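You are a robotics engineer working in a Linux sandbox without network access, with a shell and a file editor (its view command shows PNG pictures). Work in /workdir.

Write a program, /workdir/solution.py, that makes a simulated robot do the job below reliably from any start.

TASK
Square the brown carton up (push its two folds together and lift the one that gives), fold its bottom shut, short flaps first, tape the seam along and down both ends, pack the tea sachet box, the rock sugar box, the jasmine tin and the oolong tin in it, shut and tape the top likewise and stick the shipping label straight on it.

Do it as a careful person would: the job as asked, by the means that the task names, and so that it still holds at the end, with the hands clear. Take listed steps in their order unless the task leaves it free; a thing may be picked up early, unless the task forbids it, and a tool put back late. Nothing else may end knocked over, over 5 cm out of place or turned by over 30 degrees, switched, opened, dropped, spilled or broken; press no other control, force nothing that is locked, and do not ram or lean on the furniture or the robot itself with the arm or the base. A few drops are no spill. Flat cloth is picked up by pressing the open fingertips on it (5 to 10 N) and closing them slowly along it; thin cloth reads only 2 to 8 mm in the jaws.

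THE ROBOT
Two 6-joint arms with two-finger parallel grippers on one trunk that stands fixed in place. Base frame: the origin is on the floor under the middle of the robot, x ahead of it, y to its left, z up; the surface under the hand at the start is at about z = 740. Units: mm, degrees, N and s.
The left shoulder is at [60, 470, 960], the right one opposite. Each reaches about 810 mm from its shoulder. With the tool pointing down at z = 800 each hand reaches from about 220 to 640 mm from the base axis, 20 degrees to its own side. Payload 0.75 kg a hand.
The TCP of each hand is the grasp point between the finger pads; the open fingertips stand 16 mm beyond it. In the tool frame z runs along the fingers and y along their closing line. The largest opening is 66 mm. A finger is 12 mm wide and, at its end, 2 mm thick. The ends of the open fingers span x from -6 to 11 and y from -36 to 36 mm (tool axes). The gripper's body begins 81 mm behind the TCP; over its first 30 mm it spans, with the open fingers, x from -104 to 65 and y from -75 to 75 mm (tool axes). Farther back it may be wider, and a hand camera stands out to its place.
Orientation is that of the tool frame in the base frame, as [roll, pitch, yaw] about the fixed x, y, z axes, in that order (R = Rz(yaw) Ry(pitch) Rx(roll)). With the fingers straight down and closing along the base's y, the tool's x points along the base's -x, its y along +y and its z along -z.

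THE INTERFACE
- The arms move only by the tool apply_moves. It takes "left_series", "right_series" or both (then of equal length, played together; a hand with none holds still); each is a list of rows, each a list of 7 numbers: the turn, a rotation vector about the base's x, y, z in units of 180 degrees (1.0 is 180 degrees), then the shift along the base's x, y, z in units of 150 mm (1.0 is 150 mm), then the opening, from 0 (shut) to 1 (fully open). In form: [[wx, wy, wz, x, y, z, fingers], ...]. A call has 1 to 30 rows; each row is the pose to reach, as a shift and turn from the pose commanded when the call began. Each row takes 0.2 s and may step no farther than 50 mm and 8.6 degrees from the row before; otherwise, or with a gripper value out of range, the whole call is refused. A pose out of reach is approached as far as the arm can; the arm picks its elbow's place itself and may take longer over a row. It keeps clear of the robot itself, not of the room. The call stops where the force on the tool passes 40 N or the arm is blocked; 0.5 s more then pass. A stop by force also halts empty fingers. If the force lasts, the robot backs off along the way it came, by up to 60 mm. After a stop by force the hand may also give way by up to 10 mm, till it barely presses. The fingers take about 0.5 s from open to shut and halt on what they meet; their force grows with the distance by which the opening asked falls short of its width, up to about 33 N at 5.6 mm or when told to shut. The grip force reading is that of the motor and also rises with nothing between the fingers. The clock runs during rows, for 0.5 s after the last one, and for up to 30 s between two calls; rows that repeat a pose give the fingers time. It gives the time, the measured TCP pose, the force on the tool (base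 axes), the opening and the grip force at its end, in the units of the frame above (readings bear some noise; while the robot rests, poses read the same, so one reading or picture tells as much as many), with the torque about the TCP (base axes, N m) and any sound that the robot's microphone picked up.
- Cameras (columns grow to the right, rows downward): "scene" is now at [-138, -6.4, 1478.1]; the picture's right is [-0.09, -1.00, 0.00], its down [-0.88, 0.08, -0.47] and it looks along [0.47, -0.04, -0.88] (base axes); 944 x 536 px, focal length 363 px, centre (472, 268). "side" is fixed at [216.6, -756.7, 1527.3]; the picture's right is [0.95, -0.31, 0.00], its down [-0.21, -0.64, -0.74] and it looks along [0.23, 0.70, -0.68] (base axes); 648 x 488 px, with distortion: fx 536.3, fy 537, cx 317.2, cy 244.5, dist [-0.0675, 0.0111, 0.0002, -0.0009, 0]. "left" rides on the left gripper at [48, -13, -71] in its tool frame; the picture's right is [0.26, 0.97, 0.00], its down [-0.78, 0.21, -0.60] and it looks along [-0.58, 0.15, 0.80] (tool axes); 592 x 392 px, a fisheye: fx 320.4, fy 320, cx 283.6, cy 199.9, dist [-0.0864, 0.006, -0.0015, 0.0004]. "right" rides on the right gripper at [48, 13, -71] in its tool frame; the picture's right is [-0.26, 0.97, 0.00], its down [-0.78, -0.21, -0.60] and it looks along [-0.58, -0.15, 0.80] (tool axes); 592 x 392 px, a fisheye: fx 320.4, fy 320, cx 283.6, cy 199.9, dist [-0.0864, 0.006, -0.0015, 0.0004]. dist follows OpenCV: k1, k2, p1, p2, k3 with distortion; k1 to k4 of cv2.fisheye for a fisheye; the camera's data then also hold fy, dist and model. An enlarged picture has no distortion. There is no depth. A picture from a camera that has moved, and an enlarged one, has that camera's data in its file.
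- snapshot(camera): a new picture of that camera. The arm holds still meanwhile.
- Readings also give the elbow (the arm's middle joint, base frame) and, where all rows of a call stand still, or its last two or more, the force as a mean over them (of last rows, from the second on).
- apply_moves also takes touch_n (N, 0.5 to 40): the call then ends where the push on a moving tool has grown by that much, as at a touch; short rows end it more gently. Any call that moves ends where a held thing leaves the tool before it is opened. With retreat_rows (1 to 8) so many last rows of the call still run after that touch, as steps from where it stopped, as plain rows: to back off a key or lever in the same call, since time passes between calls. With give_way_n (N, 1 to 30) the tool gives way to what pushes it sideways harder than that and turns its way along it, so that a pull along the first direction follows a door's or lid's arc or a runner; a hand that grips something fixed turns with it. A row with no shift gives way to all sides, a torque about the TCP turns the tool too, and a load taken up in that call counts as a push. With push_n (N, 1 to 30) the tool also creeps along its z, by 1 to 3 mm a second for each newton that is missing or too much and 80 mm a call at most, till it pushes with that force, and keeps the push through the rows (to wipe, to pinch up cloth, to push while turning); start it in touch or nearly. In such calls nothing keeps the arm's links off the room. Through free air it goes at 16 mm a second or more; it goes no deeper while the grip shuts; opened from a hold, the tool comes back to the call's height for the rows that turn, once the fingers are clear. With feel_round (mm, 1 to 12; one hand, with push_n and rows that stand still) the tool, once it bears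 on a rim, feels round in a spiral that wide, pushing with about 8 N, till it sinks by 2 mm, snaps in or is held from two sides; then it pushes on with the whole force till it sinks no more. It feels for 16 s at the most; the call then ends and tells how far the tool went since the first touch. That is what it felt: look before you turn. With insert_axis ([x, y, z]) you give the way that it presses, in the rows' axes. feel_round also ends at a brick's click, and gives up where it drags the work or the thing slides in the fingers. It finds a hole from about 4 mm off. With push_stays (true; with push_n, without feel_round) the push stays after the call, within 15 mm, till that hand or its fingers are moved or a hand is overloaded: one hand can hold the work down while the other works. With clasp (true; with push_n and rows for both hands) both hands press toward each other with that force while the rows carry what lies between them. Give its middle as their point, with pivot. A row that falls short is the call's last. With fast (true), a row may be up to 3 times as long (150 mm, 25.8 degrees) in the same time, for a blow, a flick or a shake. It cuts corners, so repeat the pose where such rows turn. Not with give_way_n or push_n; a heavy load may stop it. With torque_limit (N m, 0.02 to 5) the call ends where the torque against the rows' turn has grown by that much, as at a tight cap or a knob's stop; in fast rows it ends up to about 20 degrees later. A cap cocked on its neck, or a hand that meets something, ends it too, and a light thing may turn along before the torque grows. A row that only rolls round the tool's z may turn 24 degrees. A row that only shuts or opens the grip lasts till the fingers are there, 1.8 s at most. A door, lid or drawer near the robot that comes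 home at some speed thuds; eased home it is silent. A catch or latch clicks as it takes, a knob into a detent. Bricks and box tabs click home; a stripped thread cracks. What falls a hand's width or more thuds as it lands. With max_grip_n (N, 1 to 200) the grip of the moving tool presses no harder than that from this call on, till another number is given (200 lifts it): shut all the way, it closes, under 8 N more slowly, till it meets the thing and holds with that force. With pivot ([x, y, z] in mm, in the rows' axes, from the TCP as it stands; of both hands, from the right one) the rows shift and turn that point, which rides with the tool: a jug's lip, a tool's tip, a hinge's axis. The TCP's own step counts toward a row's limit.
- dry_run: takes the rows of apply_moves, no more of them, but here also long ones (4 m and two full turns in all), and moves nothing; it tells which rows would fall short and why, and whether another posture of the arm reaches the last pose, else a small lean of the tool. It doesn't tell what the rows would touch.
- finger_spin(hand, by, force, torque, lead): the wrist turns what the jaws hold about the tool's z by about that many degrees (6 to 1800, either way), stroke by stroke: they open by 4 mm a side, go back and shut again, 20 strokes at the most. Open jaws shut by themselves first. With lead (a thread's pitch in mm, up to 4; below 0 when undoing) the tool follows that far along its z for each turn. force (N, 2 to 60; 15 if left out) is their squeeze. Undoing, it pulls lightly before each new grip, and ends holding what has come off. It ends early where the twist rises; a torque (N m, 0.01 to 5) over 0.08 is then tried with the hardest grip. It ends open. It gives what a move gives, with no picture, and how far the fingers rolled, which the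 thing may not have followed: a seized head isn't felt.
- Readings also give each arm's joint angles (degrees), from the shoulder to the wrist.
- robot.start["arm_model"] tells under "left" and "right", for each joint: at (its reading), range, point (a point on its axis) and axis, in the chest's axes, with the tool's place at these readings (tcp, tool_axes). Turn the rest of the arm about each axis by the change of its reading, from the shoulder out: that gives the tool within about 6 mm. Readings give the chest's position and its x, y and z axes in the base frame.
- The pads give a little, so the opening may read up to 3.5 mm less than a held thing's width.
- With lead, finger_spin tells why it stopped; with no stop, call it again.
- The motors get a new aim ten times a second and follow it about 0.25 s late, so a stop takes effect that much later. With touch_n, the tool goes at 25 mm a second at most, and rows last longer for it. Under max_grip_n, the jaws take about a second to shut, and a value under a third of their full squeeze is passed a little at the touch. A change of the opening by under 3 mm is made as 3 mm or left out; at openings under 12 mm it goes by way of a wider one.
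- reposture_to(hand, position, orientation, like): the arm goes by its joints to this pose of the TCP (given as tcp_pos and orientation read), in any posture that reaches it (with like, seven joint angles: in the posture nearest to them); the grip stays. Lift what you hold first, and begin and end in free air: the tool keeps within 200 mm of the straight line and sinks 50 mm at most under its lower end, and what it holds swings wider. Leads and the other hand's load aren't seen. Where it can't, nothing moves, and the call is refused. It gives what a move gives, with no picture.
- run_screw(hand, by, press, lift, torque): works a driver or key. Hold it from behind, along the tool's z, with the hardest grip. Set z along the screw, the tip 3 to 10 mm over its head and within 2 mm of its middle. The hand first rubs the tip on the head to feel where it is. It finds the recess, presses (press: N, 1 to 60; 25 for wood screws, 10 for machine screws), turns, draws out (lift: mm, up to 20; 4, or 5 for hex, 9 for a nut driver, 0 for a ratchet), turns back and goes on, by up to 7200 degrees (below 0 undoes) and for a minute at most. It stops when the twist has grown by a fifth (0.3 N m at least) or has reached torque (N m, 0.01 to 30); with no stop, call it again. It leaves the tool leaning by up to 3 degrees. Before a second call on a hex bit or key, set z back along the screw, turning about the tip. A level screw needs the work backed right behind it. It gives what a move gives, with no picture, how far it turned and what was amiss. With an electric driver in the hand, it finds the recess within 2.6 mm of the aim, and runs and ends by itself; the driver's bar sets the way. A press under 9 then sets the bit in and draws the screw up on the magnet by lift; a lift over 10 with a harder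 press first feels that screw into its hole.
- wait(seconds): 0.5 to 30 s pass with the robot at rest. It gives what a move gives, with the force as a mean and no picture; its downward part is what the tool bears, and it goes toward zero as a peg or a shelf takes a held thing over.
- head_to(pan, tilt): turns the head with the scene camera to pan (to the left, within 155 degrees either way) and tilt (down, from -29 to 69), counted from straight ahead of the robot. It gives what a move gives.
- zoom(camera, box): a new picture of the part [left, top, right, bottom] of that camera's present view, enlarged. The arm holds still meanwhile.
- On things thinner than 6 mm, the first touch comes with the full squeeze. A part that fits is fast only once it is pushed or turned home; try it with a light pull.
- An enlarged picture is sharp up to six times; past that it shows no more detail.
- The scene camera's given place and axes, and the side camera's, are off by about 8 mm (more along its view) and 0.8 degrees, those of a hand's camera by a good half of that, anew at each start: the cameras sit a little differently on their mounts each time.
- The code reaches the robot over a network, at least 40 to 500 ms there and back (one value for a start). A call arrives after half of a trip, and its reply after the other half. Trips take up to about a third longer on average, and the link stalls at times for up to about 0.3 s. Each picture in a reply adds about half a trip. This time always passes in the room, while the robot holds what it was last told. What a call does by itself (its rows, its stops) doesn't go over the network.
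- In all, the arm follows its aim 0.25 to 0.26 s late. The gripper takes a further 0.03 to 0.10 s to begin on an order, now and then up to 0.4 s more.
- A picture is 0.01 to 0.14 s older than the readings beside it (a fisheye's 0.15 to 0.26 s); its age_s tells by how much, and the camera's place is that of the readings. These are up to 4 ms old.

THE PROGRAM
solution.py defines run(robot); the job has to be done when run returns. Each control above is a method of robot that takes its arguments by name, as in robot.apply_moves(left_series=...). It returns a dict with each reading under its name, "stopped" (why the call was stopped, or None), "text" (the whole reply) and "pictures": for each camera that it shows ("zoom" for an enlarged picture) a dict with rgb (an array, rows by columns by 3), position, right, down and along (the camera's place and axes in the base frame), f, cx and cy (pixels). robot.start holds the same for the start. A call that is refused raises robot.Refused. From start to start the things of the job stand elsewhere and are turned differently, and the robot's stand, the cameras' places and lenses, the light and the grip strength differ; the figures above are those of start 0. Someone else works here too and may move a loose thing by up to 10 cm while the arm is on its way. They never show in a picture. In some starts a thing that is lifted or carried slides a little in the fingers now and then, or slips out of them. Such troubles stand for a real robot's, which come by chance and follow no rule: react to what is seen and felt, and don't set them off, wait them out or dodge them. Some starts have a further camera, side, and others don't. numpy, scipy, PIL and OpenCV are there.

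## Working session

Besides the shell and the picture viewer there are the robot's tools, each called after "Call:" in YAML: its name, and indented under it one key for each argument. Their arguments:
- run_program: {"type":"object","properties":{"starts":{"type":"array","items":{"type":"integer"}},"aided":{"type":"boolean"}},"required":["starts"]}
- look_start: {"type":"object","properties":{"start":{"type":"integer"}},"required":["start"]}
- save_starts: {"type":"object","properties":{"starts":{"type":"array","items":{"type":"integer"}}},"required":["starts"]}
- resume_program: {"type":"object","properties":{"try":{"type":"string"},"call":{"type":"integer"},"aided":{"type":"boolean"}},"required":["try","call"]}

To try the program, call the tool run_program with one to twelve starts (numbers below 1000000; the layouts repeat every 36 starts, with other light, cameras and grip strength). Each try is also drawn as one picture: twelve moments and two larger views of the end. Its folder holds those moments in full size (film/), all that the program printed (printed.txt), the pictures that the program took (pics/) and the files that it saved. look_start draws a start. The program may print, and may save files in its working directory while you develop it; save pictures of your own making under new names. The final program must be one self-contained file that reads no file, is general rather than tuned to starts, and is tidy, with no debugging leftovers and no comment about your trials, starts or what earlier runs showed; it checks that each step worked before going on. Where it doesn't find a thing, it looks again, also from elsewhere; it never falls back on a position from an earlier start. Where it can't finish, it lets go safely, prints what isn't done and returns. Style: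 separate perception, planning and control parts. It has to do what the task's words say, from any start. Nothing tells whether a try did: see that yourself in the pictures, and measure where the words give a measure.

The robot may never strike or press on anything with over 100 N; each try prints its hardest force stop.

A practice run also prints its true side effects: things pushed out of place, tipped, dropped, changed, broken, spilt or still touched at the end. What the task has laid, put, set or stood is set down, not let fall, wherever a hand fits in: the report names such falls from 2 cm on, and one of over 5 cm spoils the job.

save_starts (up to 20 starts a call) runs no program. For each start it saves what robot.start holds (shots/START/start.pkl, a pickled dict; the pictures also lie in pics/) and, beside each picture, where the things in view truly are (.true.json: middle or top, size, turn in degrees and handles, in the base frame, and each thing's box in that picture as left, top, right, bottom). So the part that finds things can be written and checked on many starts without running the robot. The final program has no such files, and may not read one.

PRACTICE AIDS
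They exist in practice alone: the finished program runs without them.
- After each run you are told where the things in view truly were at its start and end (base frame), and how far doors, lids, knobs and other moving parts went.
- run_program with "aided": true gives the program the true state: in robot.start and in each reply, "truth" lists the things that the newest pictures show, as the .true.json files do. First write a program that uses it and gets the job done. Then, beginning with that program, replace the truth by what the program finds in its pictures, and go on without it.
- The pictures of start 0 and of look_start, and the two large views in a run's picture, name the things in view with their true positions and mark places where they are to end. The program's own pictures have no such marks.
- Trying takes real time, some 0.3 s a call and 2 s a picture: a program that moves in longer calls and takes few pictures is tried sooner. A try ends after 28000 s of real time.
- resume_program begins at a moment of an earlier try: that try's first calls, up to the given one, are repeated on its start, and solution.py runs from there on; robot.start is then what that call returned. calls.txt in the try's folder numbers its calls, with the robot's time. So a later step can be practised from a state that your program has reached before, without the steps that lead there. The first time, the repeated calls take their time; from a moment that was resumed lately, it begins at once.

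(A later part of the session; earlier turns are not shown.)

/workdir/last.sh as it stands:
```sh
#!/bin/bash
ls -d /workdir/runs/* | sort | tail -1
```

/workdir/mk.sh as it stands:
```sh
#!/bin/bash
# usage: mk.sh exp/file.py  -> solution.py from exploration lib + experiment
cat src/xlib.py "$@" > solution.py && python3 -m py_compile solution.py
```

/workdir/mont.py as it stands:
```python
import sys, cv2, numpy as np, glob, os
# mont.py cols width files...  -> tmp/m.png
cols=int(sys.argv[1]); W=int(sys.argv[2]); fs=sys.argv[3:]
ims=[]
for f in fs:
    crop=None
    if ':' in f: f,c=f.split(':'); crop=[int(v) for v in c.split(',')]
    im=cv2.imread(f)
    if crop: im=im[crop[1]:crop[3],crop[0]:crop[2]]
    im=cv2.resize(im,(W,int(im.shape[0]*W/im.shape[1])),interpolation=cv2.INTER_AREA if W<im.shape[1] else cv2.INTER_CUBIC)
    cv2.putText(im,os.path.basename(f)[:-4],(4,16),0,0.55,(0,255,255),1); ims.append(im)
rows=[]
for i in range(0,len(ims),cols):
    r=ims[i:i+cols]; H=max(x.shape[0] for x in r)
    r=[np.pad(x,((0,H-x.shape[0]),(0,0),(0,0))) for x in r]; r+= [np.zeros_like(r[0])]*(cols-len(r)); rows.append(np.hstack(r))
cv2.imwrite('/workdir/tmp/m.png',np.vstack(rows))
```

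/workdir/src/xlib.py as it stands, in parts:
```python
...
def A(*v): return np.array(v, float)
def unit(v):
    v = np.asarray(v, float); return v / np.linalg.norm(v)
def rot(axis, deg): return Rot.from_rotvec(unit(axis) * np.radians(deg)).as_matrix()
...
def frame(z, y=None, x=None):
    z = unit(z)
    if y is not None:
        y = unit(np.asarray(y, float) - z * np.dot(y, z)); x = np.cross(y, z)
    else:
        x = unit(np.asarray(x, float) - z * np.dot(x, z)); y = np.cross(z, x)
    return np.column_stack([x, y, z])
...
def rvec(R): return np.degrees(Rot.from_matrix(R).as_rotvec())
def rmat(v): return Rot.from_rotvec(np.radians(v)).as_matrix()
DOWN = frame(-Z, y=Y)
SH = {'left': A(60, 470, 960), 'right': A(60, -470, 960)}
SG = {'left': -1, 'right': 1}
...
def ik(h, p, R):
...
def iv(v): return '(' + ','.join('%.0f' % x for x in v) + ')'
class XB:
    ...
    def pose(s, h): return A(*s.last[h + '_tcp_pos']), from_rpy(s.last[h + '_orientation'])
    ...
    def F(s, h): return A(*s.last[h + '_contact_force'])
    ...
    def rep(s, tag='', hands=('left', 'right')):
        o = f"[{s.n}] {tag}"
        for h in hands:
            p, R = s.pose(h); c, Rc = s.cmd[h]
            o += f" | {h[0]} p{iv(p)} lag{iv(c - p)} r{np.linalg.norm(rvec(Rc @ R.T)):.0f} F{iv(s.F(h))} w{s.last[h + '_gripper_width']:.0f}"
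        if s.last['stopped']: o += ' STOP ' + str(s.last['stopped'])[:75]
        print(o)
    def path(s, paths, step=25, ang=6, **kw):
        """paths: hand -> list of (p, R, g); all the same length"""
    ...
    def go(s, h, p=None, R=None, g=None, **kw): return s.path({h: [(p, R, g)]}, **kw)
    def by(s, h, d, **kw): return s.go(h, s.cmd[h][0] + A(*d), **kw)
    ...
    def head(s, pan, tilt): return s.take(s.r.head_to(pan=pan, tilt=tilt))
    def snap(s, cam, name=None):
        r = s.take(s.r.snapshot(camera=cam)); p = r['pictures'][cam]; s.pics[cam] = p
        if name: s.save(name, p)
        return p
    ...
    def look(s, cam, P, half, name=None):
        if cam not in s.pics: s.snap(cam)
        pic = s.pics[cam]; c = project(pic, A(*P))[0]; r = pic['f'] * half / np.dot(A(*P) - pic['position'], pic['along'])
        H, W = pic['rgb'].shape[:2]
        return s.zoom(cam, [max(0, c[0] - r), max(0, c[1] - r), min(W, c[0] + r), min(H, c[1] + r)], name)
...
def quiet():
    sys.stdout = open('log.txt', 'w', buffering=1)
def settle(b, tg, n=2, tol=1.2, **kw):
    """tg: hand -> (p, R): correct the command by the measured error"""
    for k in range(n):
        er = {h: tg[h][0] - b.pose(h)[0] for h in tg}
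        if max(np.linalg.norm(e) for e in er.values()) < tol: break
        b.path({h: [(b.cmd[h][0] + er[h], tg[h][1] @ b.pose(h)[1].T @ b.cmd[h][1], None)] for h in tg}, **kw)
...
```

View /workdir/tmp/m.png

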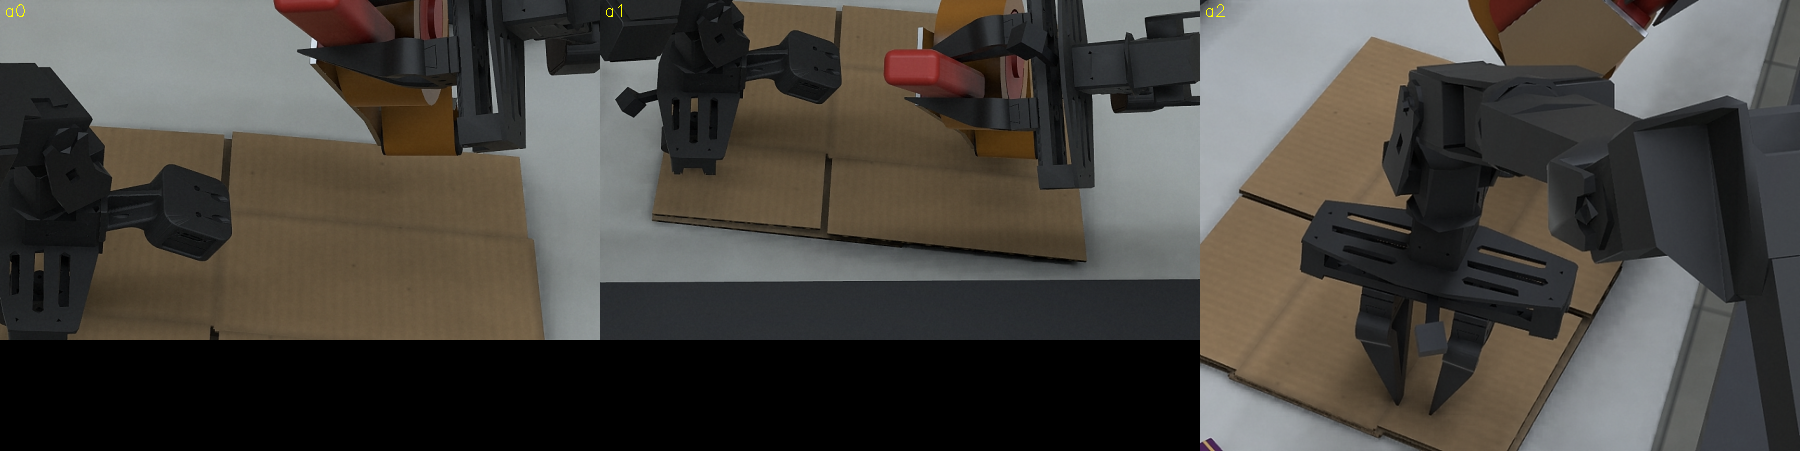

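```bash
cd /workdir; cat >> src/xlib.py <<'E'
GUN = 'red tape gun'
ROLLER = A(141.5, -50.5, 0)
def gunR(al, t=-X):
    x = -(t * np.cos(np.radians(al)) + Z * np.sin(np.radians(al))); z = np.cross(Z, t)
    return np.column_stack([x, np.cross(z, x), z])
E
cat > exp/e26.py <<'E'
def run(robot):
    quiet()
    b = XB(robot)
    b.head(0, 52); b.snap('scene')
    def gun(): return [v for k, v in b.truth.get(GUN, {}).items() if k in ('centre', 'yaw', 'tilt')]
    def S(t): b.rep(t, ['right']); print('    ', gun(), 'pred', iv(b.pose('right')[0] + b.pose('right')[1] @ c), b.last['right_moment'], 'roller', iv(roller()), [n for n in b.truth if 'tape' in n and n != GUN])
    t = b.truth[GUN]; Rg = rot(Z, t['yaw']); c0 = A(*t['centre'])
    p = c0 + Rg @ A(-46, -17.8, -2); R = Rg @ DOWN
    b.path({'right': [(p + Z * 90, R, 0.75)], 'left': [(A(330, 30, 800), frame(-Z, x=-Y), 0.3)]}); settle(b, {'right': (p + Z * 50, R)})
    b.by('left', (0, 0, -45), step=10); b.rep('hold', ['left'])
    b.by('right', (0, 0, -50), step=10); settle(b, {'right': (p, R)}, n=1); b.rep('at', ['right'])
    b.go('right', g=0)
    p, R = b.pose('right'); G = R.T @ Rg; c = R.T @ (A(*b.truth[GUN]['centre']) - p); rl = c + G @ ROLLER; print(c, rvec(G @ DOWN))
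    def roller(): p, R = b.pose('right'); return p + R @ rl
    S('shut')
    nose = c + G @ A(141.5, -50.5, -29); N0 = p + R @ nose
    v = rvec(gunR(75) @ Rg.T); P = []
    for f in np.linspace(0.1, 1, 10):
        Rf = rmat(v * f) @ Rg; ti = np.degrees(np.arccos(Rf[2, 2]))
        N = N0 + A(-60, 0, 0) * min(1, f * 2.5) + Z * (12 * np.sin(np.radians(ti)) + max(0, ti - 66) * 2)
        P.append((N - Rf @ G.T @ nose, Rf @ G.T, 0))
    for i in (0, 3, 6):
        b.path({'right': P[i:i + 3 + (i == 6)]}, step=15); S(i)
    def tg(P, al): R = gunR(al) @ G.T; return P - R @ rl, R, None
    b.by('right', Z * 60)
    P = A(455, -150, 800)
    b.path({'right': [tg(P + Z * 40, 60)]}); b.path({'right': [tg(P, 60)]}); S('above')
    b.look('scene', P + Z * 80, 160, 'a0'); b.snap('right', 'a3')
    def mv(P, al, **kw): b.path({'right': [tg(P, al)]}, **kw)
    for z in (780, 770, 764, 758, 752): P[2] = z; mv(P, 60, step=4); S(z)
    for i in range(4): P[0] -= 30; mv(P, 60, step=6); S(P[0])
    b.look('scene', P, 150, 'a1'); b.look('side', P, 150, 'a2')
E
./mk.sh exp/e26.py
```

```text
(no output)
```

Call:
run_program:
  starts: [31]
  aided: true

```text
start 31: the program ran to its end; ended at 39 s after 28 calls; force stops 0; side effects: parcel left bottom is still touched; parcel gun is still touched; picture: runs/033_start31/film.png
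truly, at the start (base frame, mm): brown carton middle [386.0, -51.0, 742.0], turned -97.0 degrees; tea sachet box middle [402.0, 186.0, 761.0], turned 145.0 degrees; brown carton inside top [342.0, -46.0, 818.0], turned -97.0 degrees; rock sugar box middle [474.0, 331.0, 758.0], turned 97.0 degrees; jasmine tin middle [388.0, 337.0, 761.0], turned 116.0 degrees; oolong tin middle [539.0, 159.0, 761.0], turned 124.0 degrees; shipping label middle [653.0, -323.0, 815.0], turned -103.0 degrees; brown carton back bottom flap middle [280.0, -189.0, 751.0], turned to 0.0 degrees (shut 90.0, open 0.0); brown carton back wall middle [368.0, -200.0, 751.0], turned to 178.0 degrees (shut 90.0, open 0.0); brown carton front bottom flap middle [298.0, -40.0, 742.0], turned to 0.0 degrees (shut 90.0, open 0.0); brown carton left bottom flap middle [306.0, -6.0, 748.0], turned to 0.0 degrees (shut 90.0, open 0.0); brown carton left wall middle [390.0, -16.0, 748.0], turned to 2.0 degrees (shut 90.0, open 0.0); brown carton back top flap middle [456.0, -211.0, 751.0], turned to 0.0 degrees (shut 90.0, open 0.0); brown carton front top flap middle [474.0, -62.0, 742.0], turned to 0.0 degrees (shut 90.0, open 0.0); brown carton left top flap middle [475.0, -26.0, 748.0], turned to 0.0 degrees (shut 90.0, open 0.0); red tape gun middle [429.0, -392.0, 769.0], turned -9.0 degrees
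truly, at the end (base frame, mm): brown carton middle [388.0, -54.0, 742.0], turned -97.0 degrees; tea sachet box middle [402.0, 186.0, 761.0], turned 145.0 degrees; brown carton inside top [343.0, -49.0, 818.0], turned -97.0 degrees; rock sugar box middle [474.0, 331.0, 758.0], turned 97.0 degrees; jasmine tin middle [388.0, 337.0, 761.0], turned 116.0 degrees; oolong tin middle [539.0, 159.0, 761.0], turned 124.0 degrees; shipping label middle [653.0, -323.0, 815.0], turned -103.0 degrees; brown carton left bottom flap middle [308.0, -9.0, 748.0], turned to 0.2 degrees (shut 90.0, open 0.0); red tape gun middle [301.0, -147.0, 905.0], turned -2.0 degrees; brown carton left wall middle [392.0, -19.0, 748.0], turned to 2.0 degrees (shut 90.0, open 0.0); brown carton front bottom flap middle [300.0, -43.0, 742.0], turned to 0.1 degrees (shut 90.0, open 0.0); brown carton left top flap middle [476.0, -30.0, 748.0], turned to 0.0 degrees (shut 90.0, open 0.0); brown carton front top flap middle [476.0, -65.0, 742.0], turned to 0.0 degrees (shut 90.0, open 0.0); brown carton back bottom flap middle [281.0, -192.0, 751.0], turned to 0.0 degrees (shut 90.0, open 0.0); brown carton back wall middle [369.0, -203.0, 751.0], turned to 178.0 degrees (shut 90.0, open 0.0); brown carton back top flap middle [458.0, -214.0, 751.0], turned to 0.5 degrees (shut 90.0, open 0.0)
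truly, parts that move: brown carton back bottom flap turns from 90 (shut) to 0 (open) degrees: 0 at the start, 0 to 0 on the way, 0 at the end; brown carton back wall turns from 90 (shut) to 0 (open) degrees: 178 at the start, 178 to 178 on the way, 178 at the end; brown carton front bottom flap turns from 90 (shut) to 0 (open) degrees: 0 at the start, 0 to 0.1 on the way, 0.1 at the end; brown carton left bottom flap turns from 90 (shut) to 0 (open) degrees: 0 at the start, 0 to 0.3 on the way, 0.2 at the end; brown carton left wall turns from 90 (shut) to 0 (open) degrees: 2 at the start, 2 to 2 on the way, 2 at the end; brown carton back top flap turns from 90 (shut) to 0 (open) degrees: 0 at the start, 0 to 0.6 on the way, 0.5 at the end; brown carton front top flap turns from 90 (shut) to 0 (open) degrees: 0 at the start, 0 to 0 on the way, 0 at the end; brown carton left top flap turns from 90 (shut) to 0 (open) degrees: 0 at the start, 0 to 0 on the way, 0 at the end
```

```bash
cd /workdir; D=$(./last.sh); cat $D/log.txt | cut -c1-250; python3 mont.py 2 800 $D/a0.png $D/a1.png $D/a2.png $D/a3.png
```

```text
[6] hold | l p(329,31,766) lag(1,-1,-11) r1 F(-3,6,13) w19
[7] at | r p(380,-402,767) lag(-0,-0,-9) r1 F(2,-0,2) w51
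[-46.9  19.1  -3.1] [-0.  -0.  -0.4]
[8] shut | r p(381,-402,766) lag(-1,0,-8) r1 F(1,-1,14) w22
     [[430.0, -391.0, 769.0], -10.0, 0] pred (430,-391,769) [0.02, 0.2, -0.1] roller (562,-463,769) []
[9] 0 | r p(364,-385,839) lag(8,1,7) r2 F(0,1,-7) w22
     [[410.0, -390.0, 827.0], -22.0, 25] pred (414,-387,829) [-0.01, 0.22, -0.02] roller (511,-478,760) []
[10] 3 | r p(407,-407,913) lag(5,-0,-1) r1 F(-3,1,-3) w22
     [[444.0, -417.0, 881.0], -30.0, 52] pred (451,-416,889) [0.0, 0.18, -0.03] roller (501,-489,768) []
[11] 6 | r p(482,-487,989) lag(1,-2,2) r2 F(-3,2,-3) w22
     [[504.0, -487.0, 937.0], -17.0, 86] pred (511,-491,947) [-0.11, 0.1, -0.08] roller (494,-494,798) []
[14] above | r p(389,-147,981) lag(-1,1,-2) r2 F(-0,0,-2) w22
     [[416.0, -149.0, 938.0], -7.0, 86] pred (428,-152,948) [-0.1, 0.24, -0.02] roller (451,-156,800) []
[17] 780 | r p(387,-148,961) lag(1,1,-2) r2 F(1,0,-2) w22
     [[414.0, -148.0, 918.0], -7.0, 86] pred (426,-152,928) [-0.11, 0.23, -0.05] roller (449,-156,780) []
[18] 770 | r p(388,-147,955) lag(-0,0,-6) r2 F(-1,-1,1) w22
     [[415.0, -148.0, 913.0], -6.0, 87] pred (428,-152,923) [-0.19, -0.04, -0.05] roller (454,-154,775) []
[19] 764 | r p(388,-147,953) lag(0,0,-10) r1 F(-2,-1,7) w22
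     [[415.0, -148.0, 912.0], -5.0, 87] pred (428,-151,922) [-0.21, -0.23, -0.09] roller (457,-152,775) []
[20] 758 | r p(388,-147,951) lag(0,0,-14) r2 F(-2,-1,10) w22
     [[416.0, -147.0, 911.0], -4.0, 88] pred (429,-151,921) [-0.15, -0.44, -0.07] roller (460,-151,774) []
[21] 752 | r p(388,-147,948) lag(0,0,-17) r3 F(-3,-2,12) w22
     [[416.0, -147.0, 909.0], -3.0, 88] pred (429,-151,919) [-0.12, -0.67, -0.03] roller (463,-150,772) []
[22] 425.0 | r p(364,-148,938) lag(-6,1,-7) r3 F(5,0,4) w23
     [[394.0, -148.0, 905.0], -3.0, 88] pred (405,-152,908) [0.01, -0.96, -0.02] roller (439,-153,762) []
[23] 395.0 | r p(333,-148,937) lag(-5,1,-6) r3 F(4,1,4) w23
     [[363.0, -148.0, 905.0], -3.0, 88] pred (374,-152,908) [0.02, -0.95, 0.03] roller (408,-153,762) []
[24] 365.0 | r p(303,-146,937) lag(-5,-0,-6) r3 F(3,1,4) w23
     [[332.0, -147.0, 905.0], -3.0, 88] pred (344,-151,908) [0.0, -0.92, -0.03] roller (378,-152,761) []
[25] 335.0 | r p(273,-146,937) lag(-5,-1,-6) r3 F(3,1,4) w23
     [[301.0, -147.0, 905.0], -2.0, 88] pred (314,-151,908) [-0.01, -0.91, 0.02] roller (348,-152,761) []
```

View /workdir/tmp/m.png

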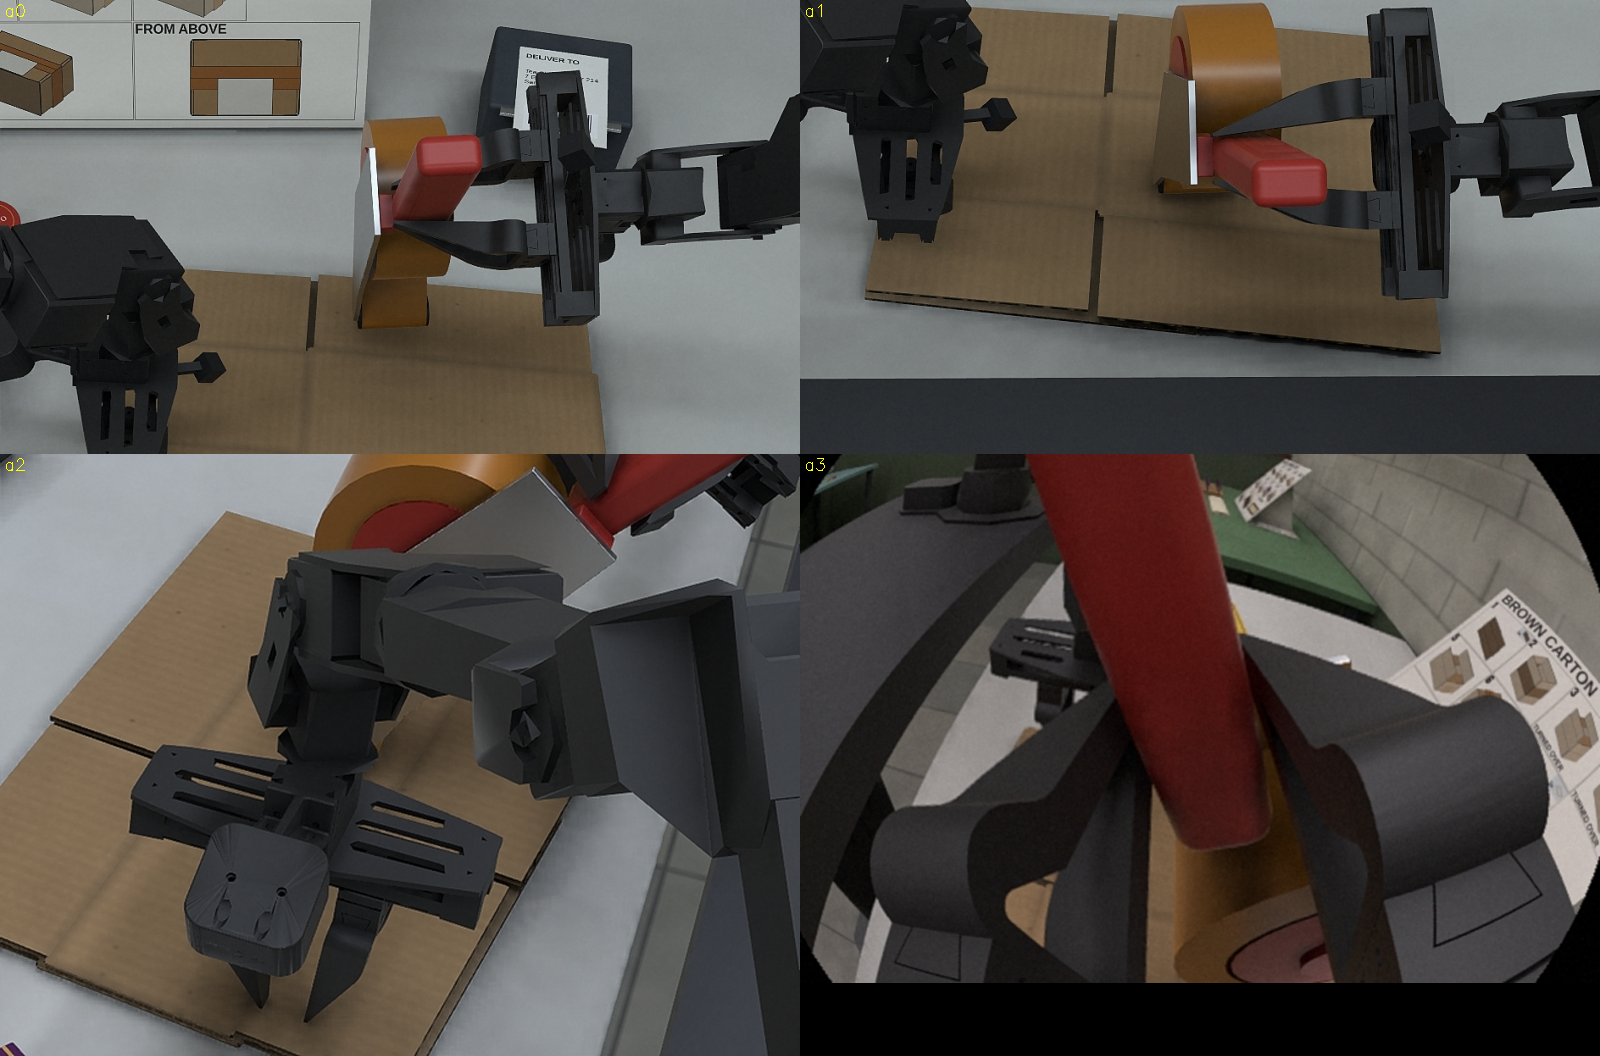

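```bash
cd /workdir; cat > exp/e27.py <<'E'
def run(robot):
    quiet()
    b = XB(robot, (33, 28))
    b.snap('scene')
    def gun(): return [v for k, v in b.truth.get(GUN, {}).items() if k in ('centre', 'yaw', 'tilt')]
    def S(t): b.rep(t, ['right']); print('    ', gun(), b.last['right_moment'], 'roller', iv(roller()), [l for l in b.last['text'].split('\n') if 'sound' in l or 'hear' in l])
    G = DOWN.T; c = A(-46.9, 19.1, -3.1); rl = c + G @ ROLLER
    def roller(): p, R = b.pose('right'); return p + R @ rl
    def tg(P, al): R = gunR(al) @ G.T; return P - R @ rl, R, None
    P = A(335, -150, 758)
    b.path({'right': [tg(P, a) for a in (70, 80, 90)]}, step=12); S(90)
    b.path({'right': [tg(P, a) for a in (100, 110, 120)]}, step=12); S(120)
    b.look('scene', P + A(50, 0, 40), 130, 'a0'); b.look('side', P + A(50, 0, 40), 130, 'a1')
    for a in (130, 138, 146, 154):
        b.path({'right': [tg(P, a)]}, step=12); S(a)
    b.look('scene', P + A(50, 0, 40), 130, 'a2'); b.look('side', P + A(50, 0, 40), 130, 'a3')
    for d in (10, 25, 50):
        b.path({'right': [tg(P + A(-d * 0.5, 0, d), 154)]}, step=5); S(d)
    b.path({'right': [tg(P + A(-25, 0, 80), 110)]}, step=12); S('up')
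    b.look('scene', P + A(50, 0, 40), 130, 'a4'); b.look('side', P + A(50, 0, 40), 130, 'a5')
E
./mk.sh exp/e27.py
```

```text
(no output)
```

Call:
resume_program:
  try: "033_start31"
  call: 28
  aided: true

```text
start 31: the program ran to its end; ended at 59 s after 18 calls; force stops 0; side effects: parcel left bottom is still touched; parcel gun is still touched; picture: runs/034_start31/film.png
truly, at the start (base frame, mm): brown carton middle [386.0, -51.0, 742.0], turned -97.0 degrees; tea sachet box middle [402.0, 186.0, 761.0], turned 145.0 degrees; brown carton inside top [342.0, -46.0, 818.0], turned -97.0 degrees; rock sugar box middle [474.0, 331.0, 758.0], turned 97.0 degrees; jasmine tin middle [388.0, 337.0, 761.0], turned 116.0 degrees; oolong tin middle [539.0, 159.0, 761.0], turned 124.0 degrees; shipping label middle [653.0, -323.0, 815.0], turned -103.0 degrees; brown carton back bottom flap middle [280.0, -189.0, 751.0], turned to 0.0 degrees (shut 90.0, open 0.0); brown carton back wall middle [368.0, -200.0, 751.0], turned to 178.0 degrees (shut 90.0, open 0.0); brown carton front bottom flap middle [298.0, -40.0, 742.0], turned to 0.0 degrees (shut 90.0, open 0.0); brown carton left bottom flap middle [306.0, -6.0, 748.0], turned to 0.0 degrees (shut 90.0, open 0.0); brown carton left wall middle [390.0, -16.0, 748.0], turned to 2.0 degrees (shut 90.0, open 0.0); brown carton back top flap middle [456.0, -211.0, 751.0], turned to 0.0 degrees (shut 90.0, open 0.0); brown carton front top flap middle [474.0, -62.0, 742.0], turned to 0.0 degrees (shut 90.0, open 0.0); brown carton left top flap middle [475.0, -26.0, 748.0], turned to 0.0 degrees (shut 90.0, open 0.0); red tape gun middle [429.0, -392.0, 769.0], turned -9.0 degrees
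truly, at the end (base frame, mm): brown carton middle [388.0, -54.0, 742.0], turned -97.0 degrees; tea sachet box middle [402.0, 186.0, 761.0], turned 145.0 degrees; brown carton inside top [343.0, -49.0, 818.0], turned -97.0 degrees; rock sugar box middle [474.0, 331.0, 758.0], turned 97.0 degrees; jasmine tin middle [388.0, 337.0, 761.0], turned 116.0 degrees; oolong tin middle [539.0, 159.0, 761.0], turned 124.0 degrees; shipping label middle [653.0, -323.0, 815.0], turned -103.0 degrees; brown carton left bottom flap middle [308.0, -9.0, 748.0], turned to 0.3 degrees (shut 90.0, open 0.0); red tape gun middle [396.0, -149.0, 933.0], turned -171.0 degrees; brown carton left wall middle [392.0, -19.0, 748.0], turned to 2.0 degrees (shut 90.0, open 0.0); brown carton front bottom flap middle [300.0, -43.0, 742.0], turned to 0.0 degrees (shut 90.0, open 0.0); brown carton left top flap middle [476.0, -30.0, 748.0], turned to 0.0 degrees (shut 90.0, open 0.0); brown carton front top flap middle [476.0, -65.0, 742.0], turned to 0.1 degrees (shut 90.0, open 0.0); brown carton back wall middle [369.0, -203.0, 751.0], turned to 178.0 degrees (shut 90.0, open 0.0); brown carton back bottom flap middle [281.0, -192.0, 751.0], turned to 0.4 degrees (shut 90.0, open 0.0); brown carton back top flap middle [457.0, -214.0, 751.0], turned to 0.5 degrees (shut 90.0, open 0.0)
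truly, parts that move: brown carton back bottom flap turns from 90 (shut) to 0 (open) degrees: 0 at the start, 0 to 0.4 on the way, 0.4 at the end; brown carton back wall turns from 90 (shut) to 0 (open) degrees: 178 at the start, 178 to 178 on the way, 178 at the end; brown carton front bottom flap turns from 90 (shut) to 0 (open) degrees: 0 at the start, 0 to 0.1 on the way, 0 at the end; brown carton left bottom flap turns from 90 (shut) to 0 (open) degrees: 0 at the start, 0 to 0.3 on the way, 0.3 at the end; brown carton left wall turns from 90 (shut) to 0 (open) degrees: 2 at the start, 2 to 2 on the way, 2 at the end; brown carton back top flap turns from 90 (shut) to 0 (open) degrees: 0 at the start, 0 to 0.7 on the way, 0.5 at the end; brown carton front top flap turns from 90 (shut) to 0 (open) degrees: 0 at the start, 0 to 0.1 on the way, 0.1 at the end; brown carton left top flap turns from 90 (shut) to 0 (open) degrees: 0 at the start, 0 to 0 on the way, 0 at the end
```

```bash
cd /workdir; D=$(./last.sh); cat $D/log.txt | cut -c1-250; python3 mont.py 3 600 $D/a[024].png $D/a[135].png
```

```text
[30] 90 | r p(369,-147,964) lag(-2,0,-18) r3 F(-0,0,12) w23
     [[381.0, -148.0, 912.0], -14.0, 88] [0.04, -0.17, -0.04] roller (343,-148,775) []
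[31] 120 | r p(457,-148,915) lag(-1,2,-10) r3 F(-0,-0,7) w22
     [[436.0, -150.0, 859.0], -174.0, 86] [0.11, 0.65, -0.13] roller (330,-151,773) []
[35] 130 | r p(480,-147,895) lag(1,-0,-13) r2 F(-5,-2,10) w22
     [[451.0, -148.0, 841.0], -174.0, 86] [-0.12, 0.49, -0.02] roller (331,-151,774) []
[36] 138 | r p(500,-146,888) lag(-4,-1,-28) r1 F(-2,-2,19) w22
     [[465.0, -148.0, 838.0], -175.0, 86] [-0.02, 0.79, 0.05] roller (337,-146,789) []
[37] 146 | r p(522,-150,877) lag(-13,3,-39) r3 F(2,-2,22) w23
     [[481.0, -150.0, 832.0], -177.0, 87] [0.09, 0.92, -0.01] roller (348,-145,798) []
[38] 154 | r p(537,-152,867) lag(-19,5,-55) r4 F(3,-2,30) w24
     [[492.0, -151.0, 827.0], -178.0, 88] [0.13, 0.92, 0.0] roller (355,-145,810) []
[41] 10 | r p(537,-154,866) lag(-24,7,-44) r4 F(14,-0,24) w24
     [[490.0, -152.0, 827.0], -179.0, 89] [0.48, 0.48, 0.03] roller (354,-145,810) []
[42] 25 | r p(526,-156,871) lag(-20,9,-34) r4 F(9,0,17) w22
     [[483.0, -153.0, 828.0], -180.0, 90] [0.46, 0.26, -0.09] roller (344,-148,814) []
[43] 50 | r p(502,-152,873) lag(-9,5,-11) r1 F(8,1,8) w22
     [[460.0, -150.0, 830.0], -179.0, 89] [0.4, 0.07, -0.03] roller (319,-150,820) []
[44] up | r p(407,-147,990) lag(-3,0,14) r4 F(4,1,-6) w22
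     [[397.0, -149.0, 934.0], -171.0, 87] [0.12, -0.02, 0.01] roller (305,-157,829) []
```

View /workdir/tmp/m.png

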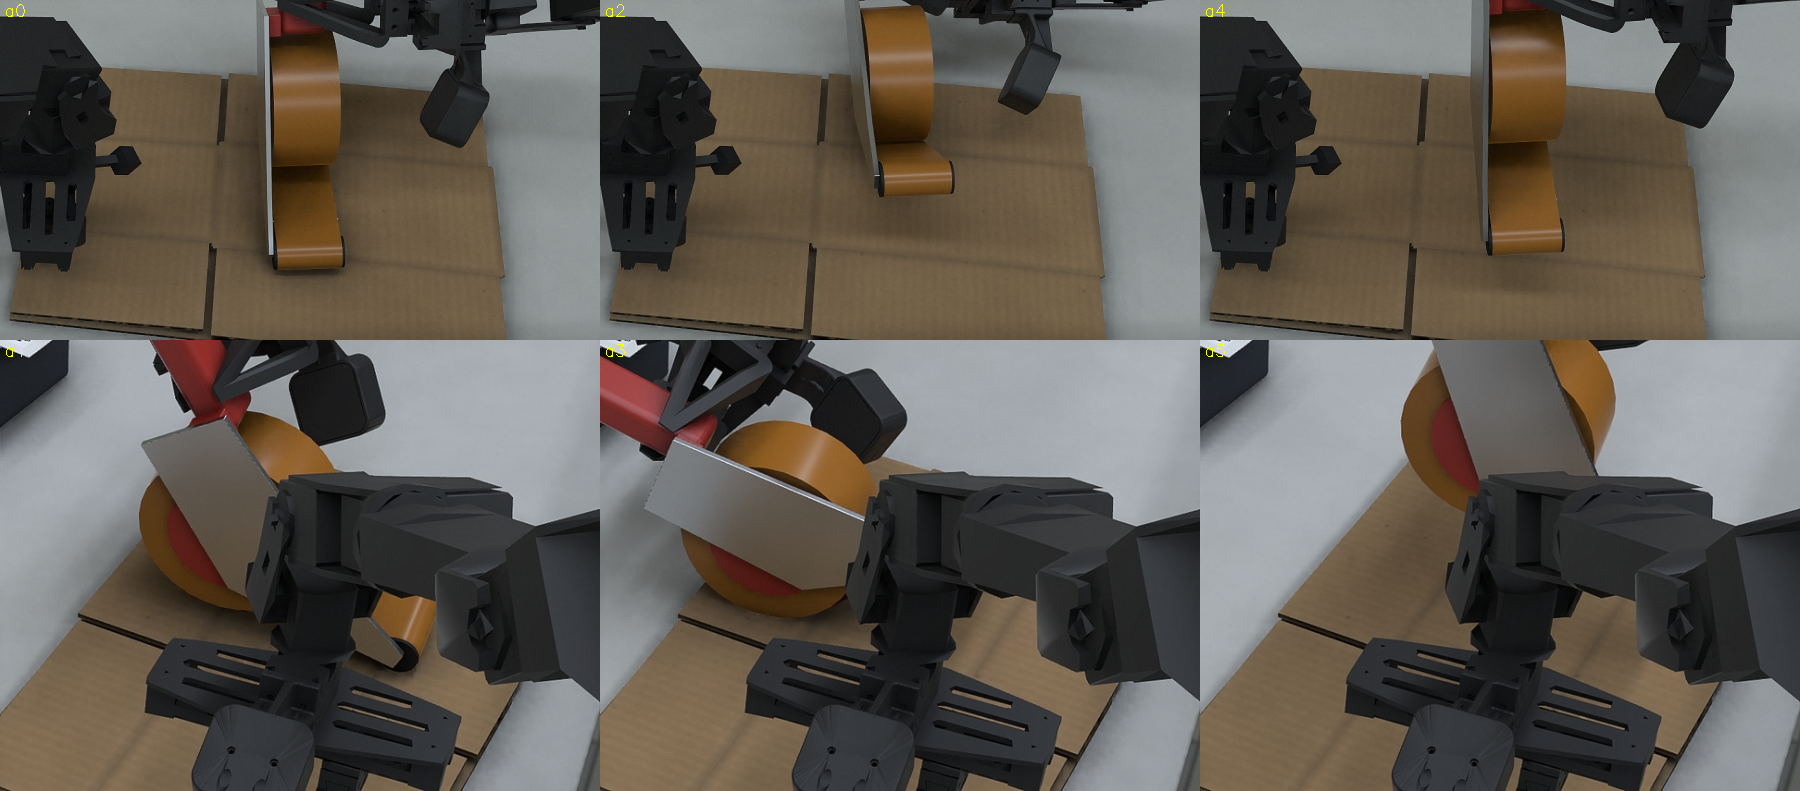

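```bash
cd /workdir; D=$(./last.sh); ls $D/film; python3 - <<'E'
import cv2,glob,numpy as np
D=sorted(glob.glob('runs/*'))[-1]
a=cv2.imread(D+'/a4.png'); b=cv2.imread(D+'/a1.png'); print(a.shape,b.shape)
cv2.imwrite('tmp/m.png',a)
E
python3 mont.py 2 900 $D/a4.png $D/a1.png $D/a2.png runs/003_start0/card.png
```

```text
00_0s.png
01_5s.png
02_11s.png
03_16s.png
04_24s.png
05_29s.png
06_35s.png
07_39s.png
08_44s.png
09_50s.png
10_55s.png
11_59s.png
(536, 944, 3) (488, 648, 3)
```

View /workdir/tmp/m.png

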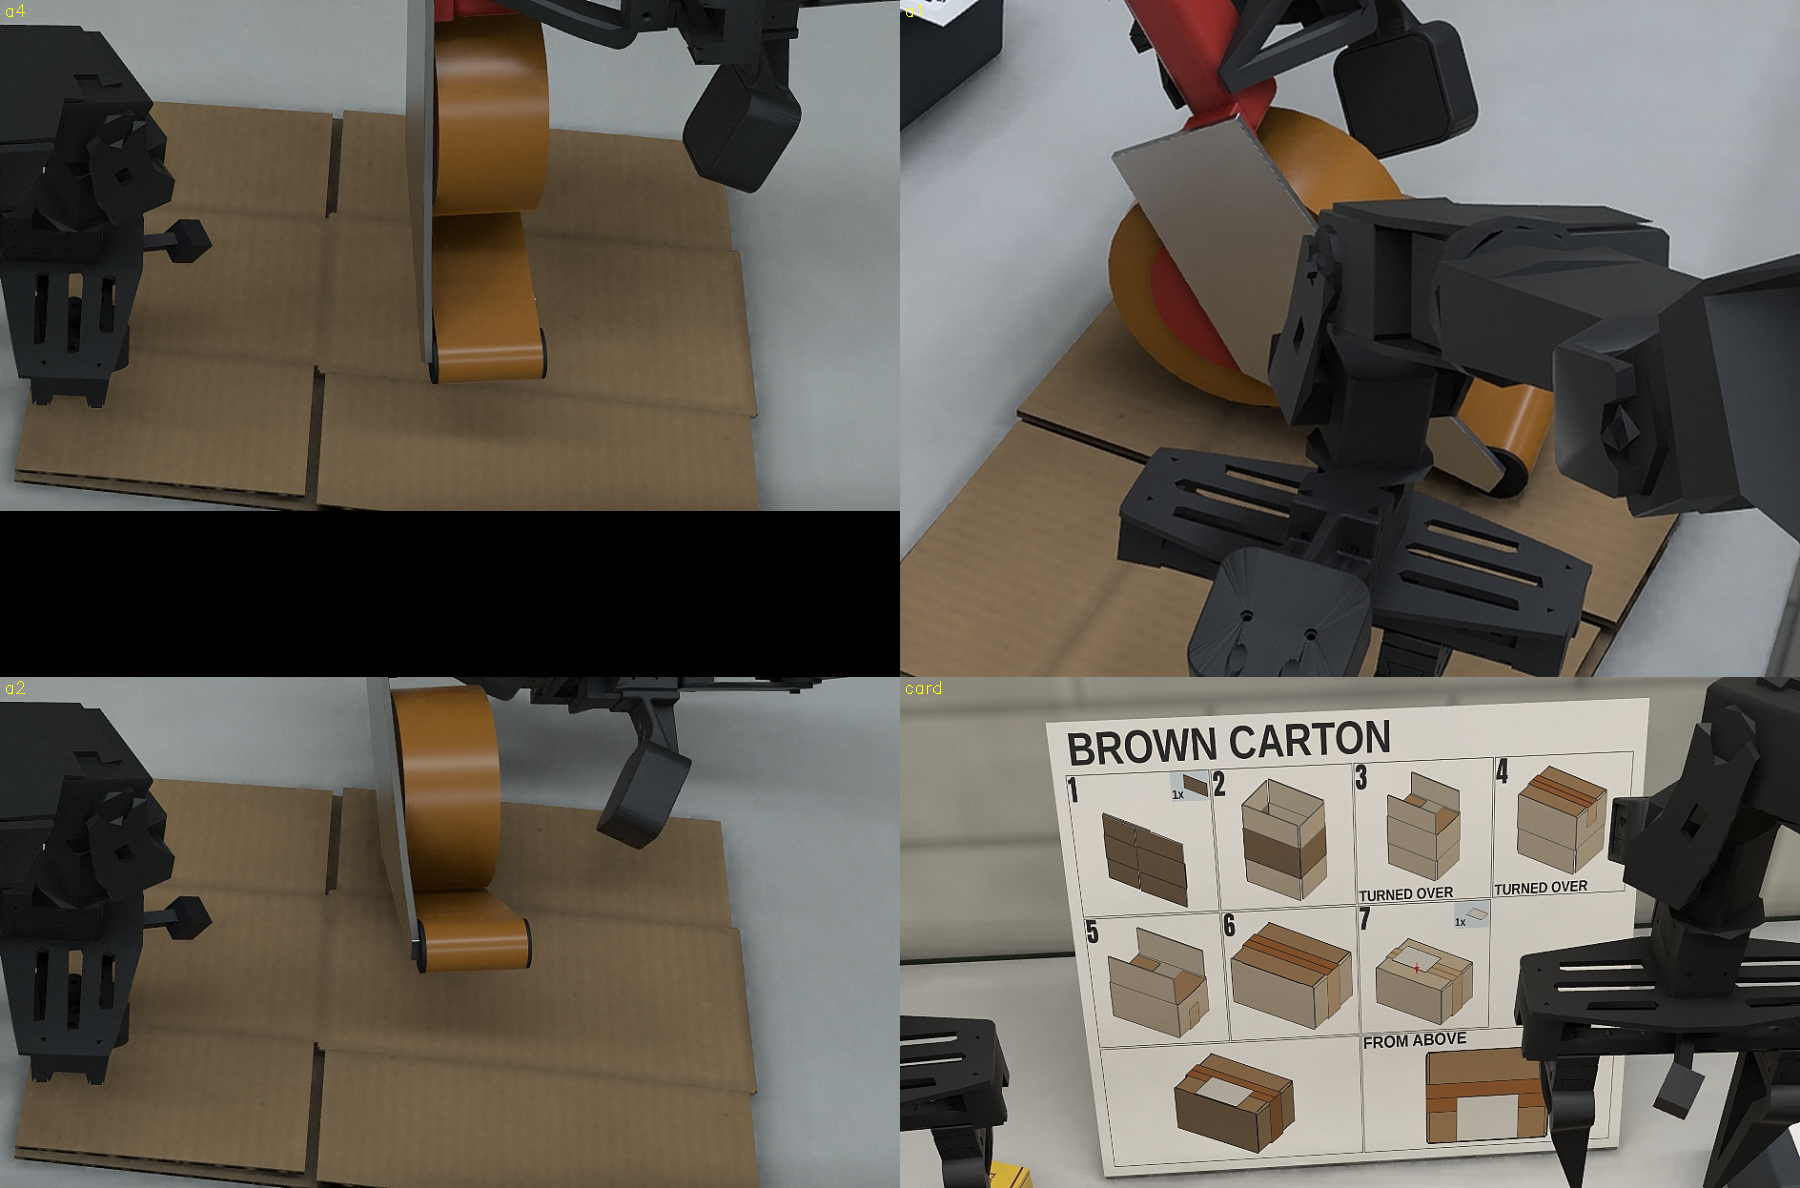

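```bash
cd /workdir
cat > exp/e28.py <<'E'
def run(robot):
    quiet()
    import pickle
    b = XB(robot); rng = np.random.default_rng(int(abs(robot.start['left_tcp_pos'][0]) * 10)); D = []
    def ok(h, P0, R0_, P, R, q):
        v = rvec(R @ R0_.T)
        for f in np.linspace(0, 1, 12):
            s = ik(h, P0 + (P - P0) * f, rmat(v * f) @ R0_)
            if not s: return None
            s = min(s, key=lambda k: np.abs(k - q).max())
            if np.abs(s - q).max() > 25 or s[4] < 20 or s[4] > 115 or abs(s[5]) > 160 or s[2] < 45 or s[2] > 160: return None
            q = s
        return q
    Q = {h: b.q(h) for h in SH}
    for i in range(60):
        tg = {}
        for h in SH:
            s = -SG[h]
            for k in range(500):
                if i % 3 == 0:
                    P = A(rng.uniform(260, 470), s * rng.uniform(130, 420), rng.uniform(880, 1050))
                    R = rot(X, -s * rng.uniform(-10, 80)) @ rot(Y, rng.uniform(-40, 15)) @ rot(Z, rng.uniform(-100, 100)) @ DOWN
                else:
                    d = unit(rng.normal(size=3)) * rng.uniform(4, 30); P = b.cmd[h][0] + d; R = b.cmd[h][1]
                    if P[2] < 875 or abs(P[1]) < 120: continue
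                q = ok(h, *b.cmd[h], P, R, Q[h])
                if q is not None: break
            else: P, R = b.cmd[h]; q = Q[h]
            tg[h] = [(P, R, None)]; Q[h] = q
        prev = dict(b.cmd)
        b.path(tg, step=30 if i % 3 == 0 else 8)
        for h in SH: D.append(dict(h=h, prev=prev[h], cmd=b.cmd[h], q=b.q(h), pose=b.pose(h), F=b.F(h), M=A(*b.last[h + '_moment']), stop=b.last['stopped']))
    pickle.dump((D, robot.start['arm_model']), open('D.pkl', 'wb'))
E
./mk.sh exp/e28.py
```

```text
(no output)
```

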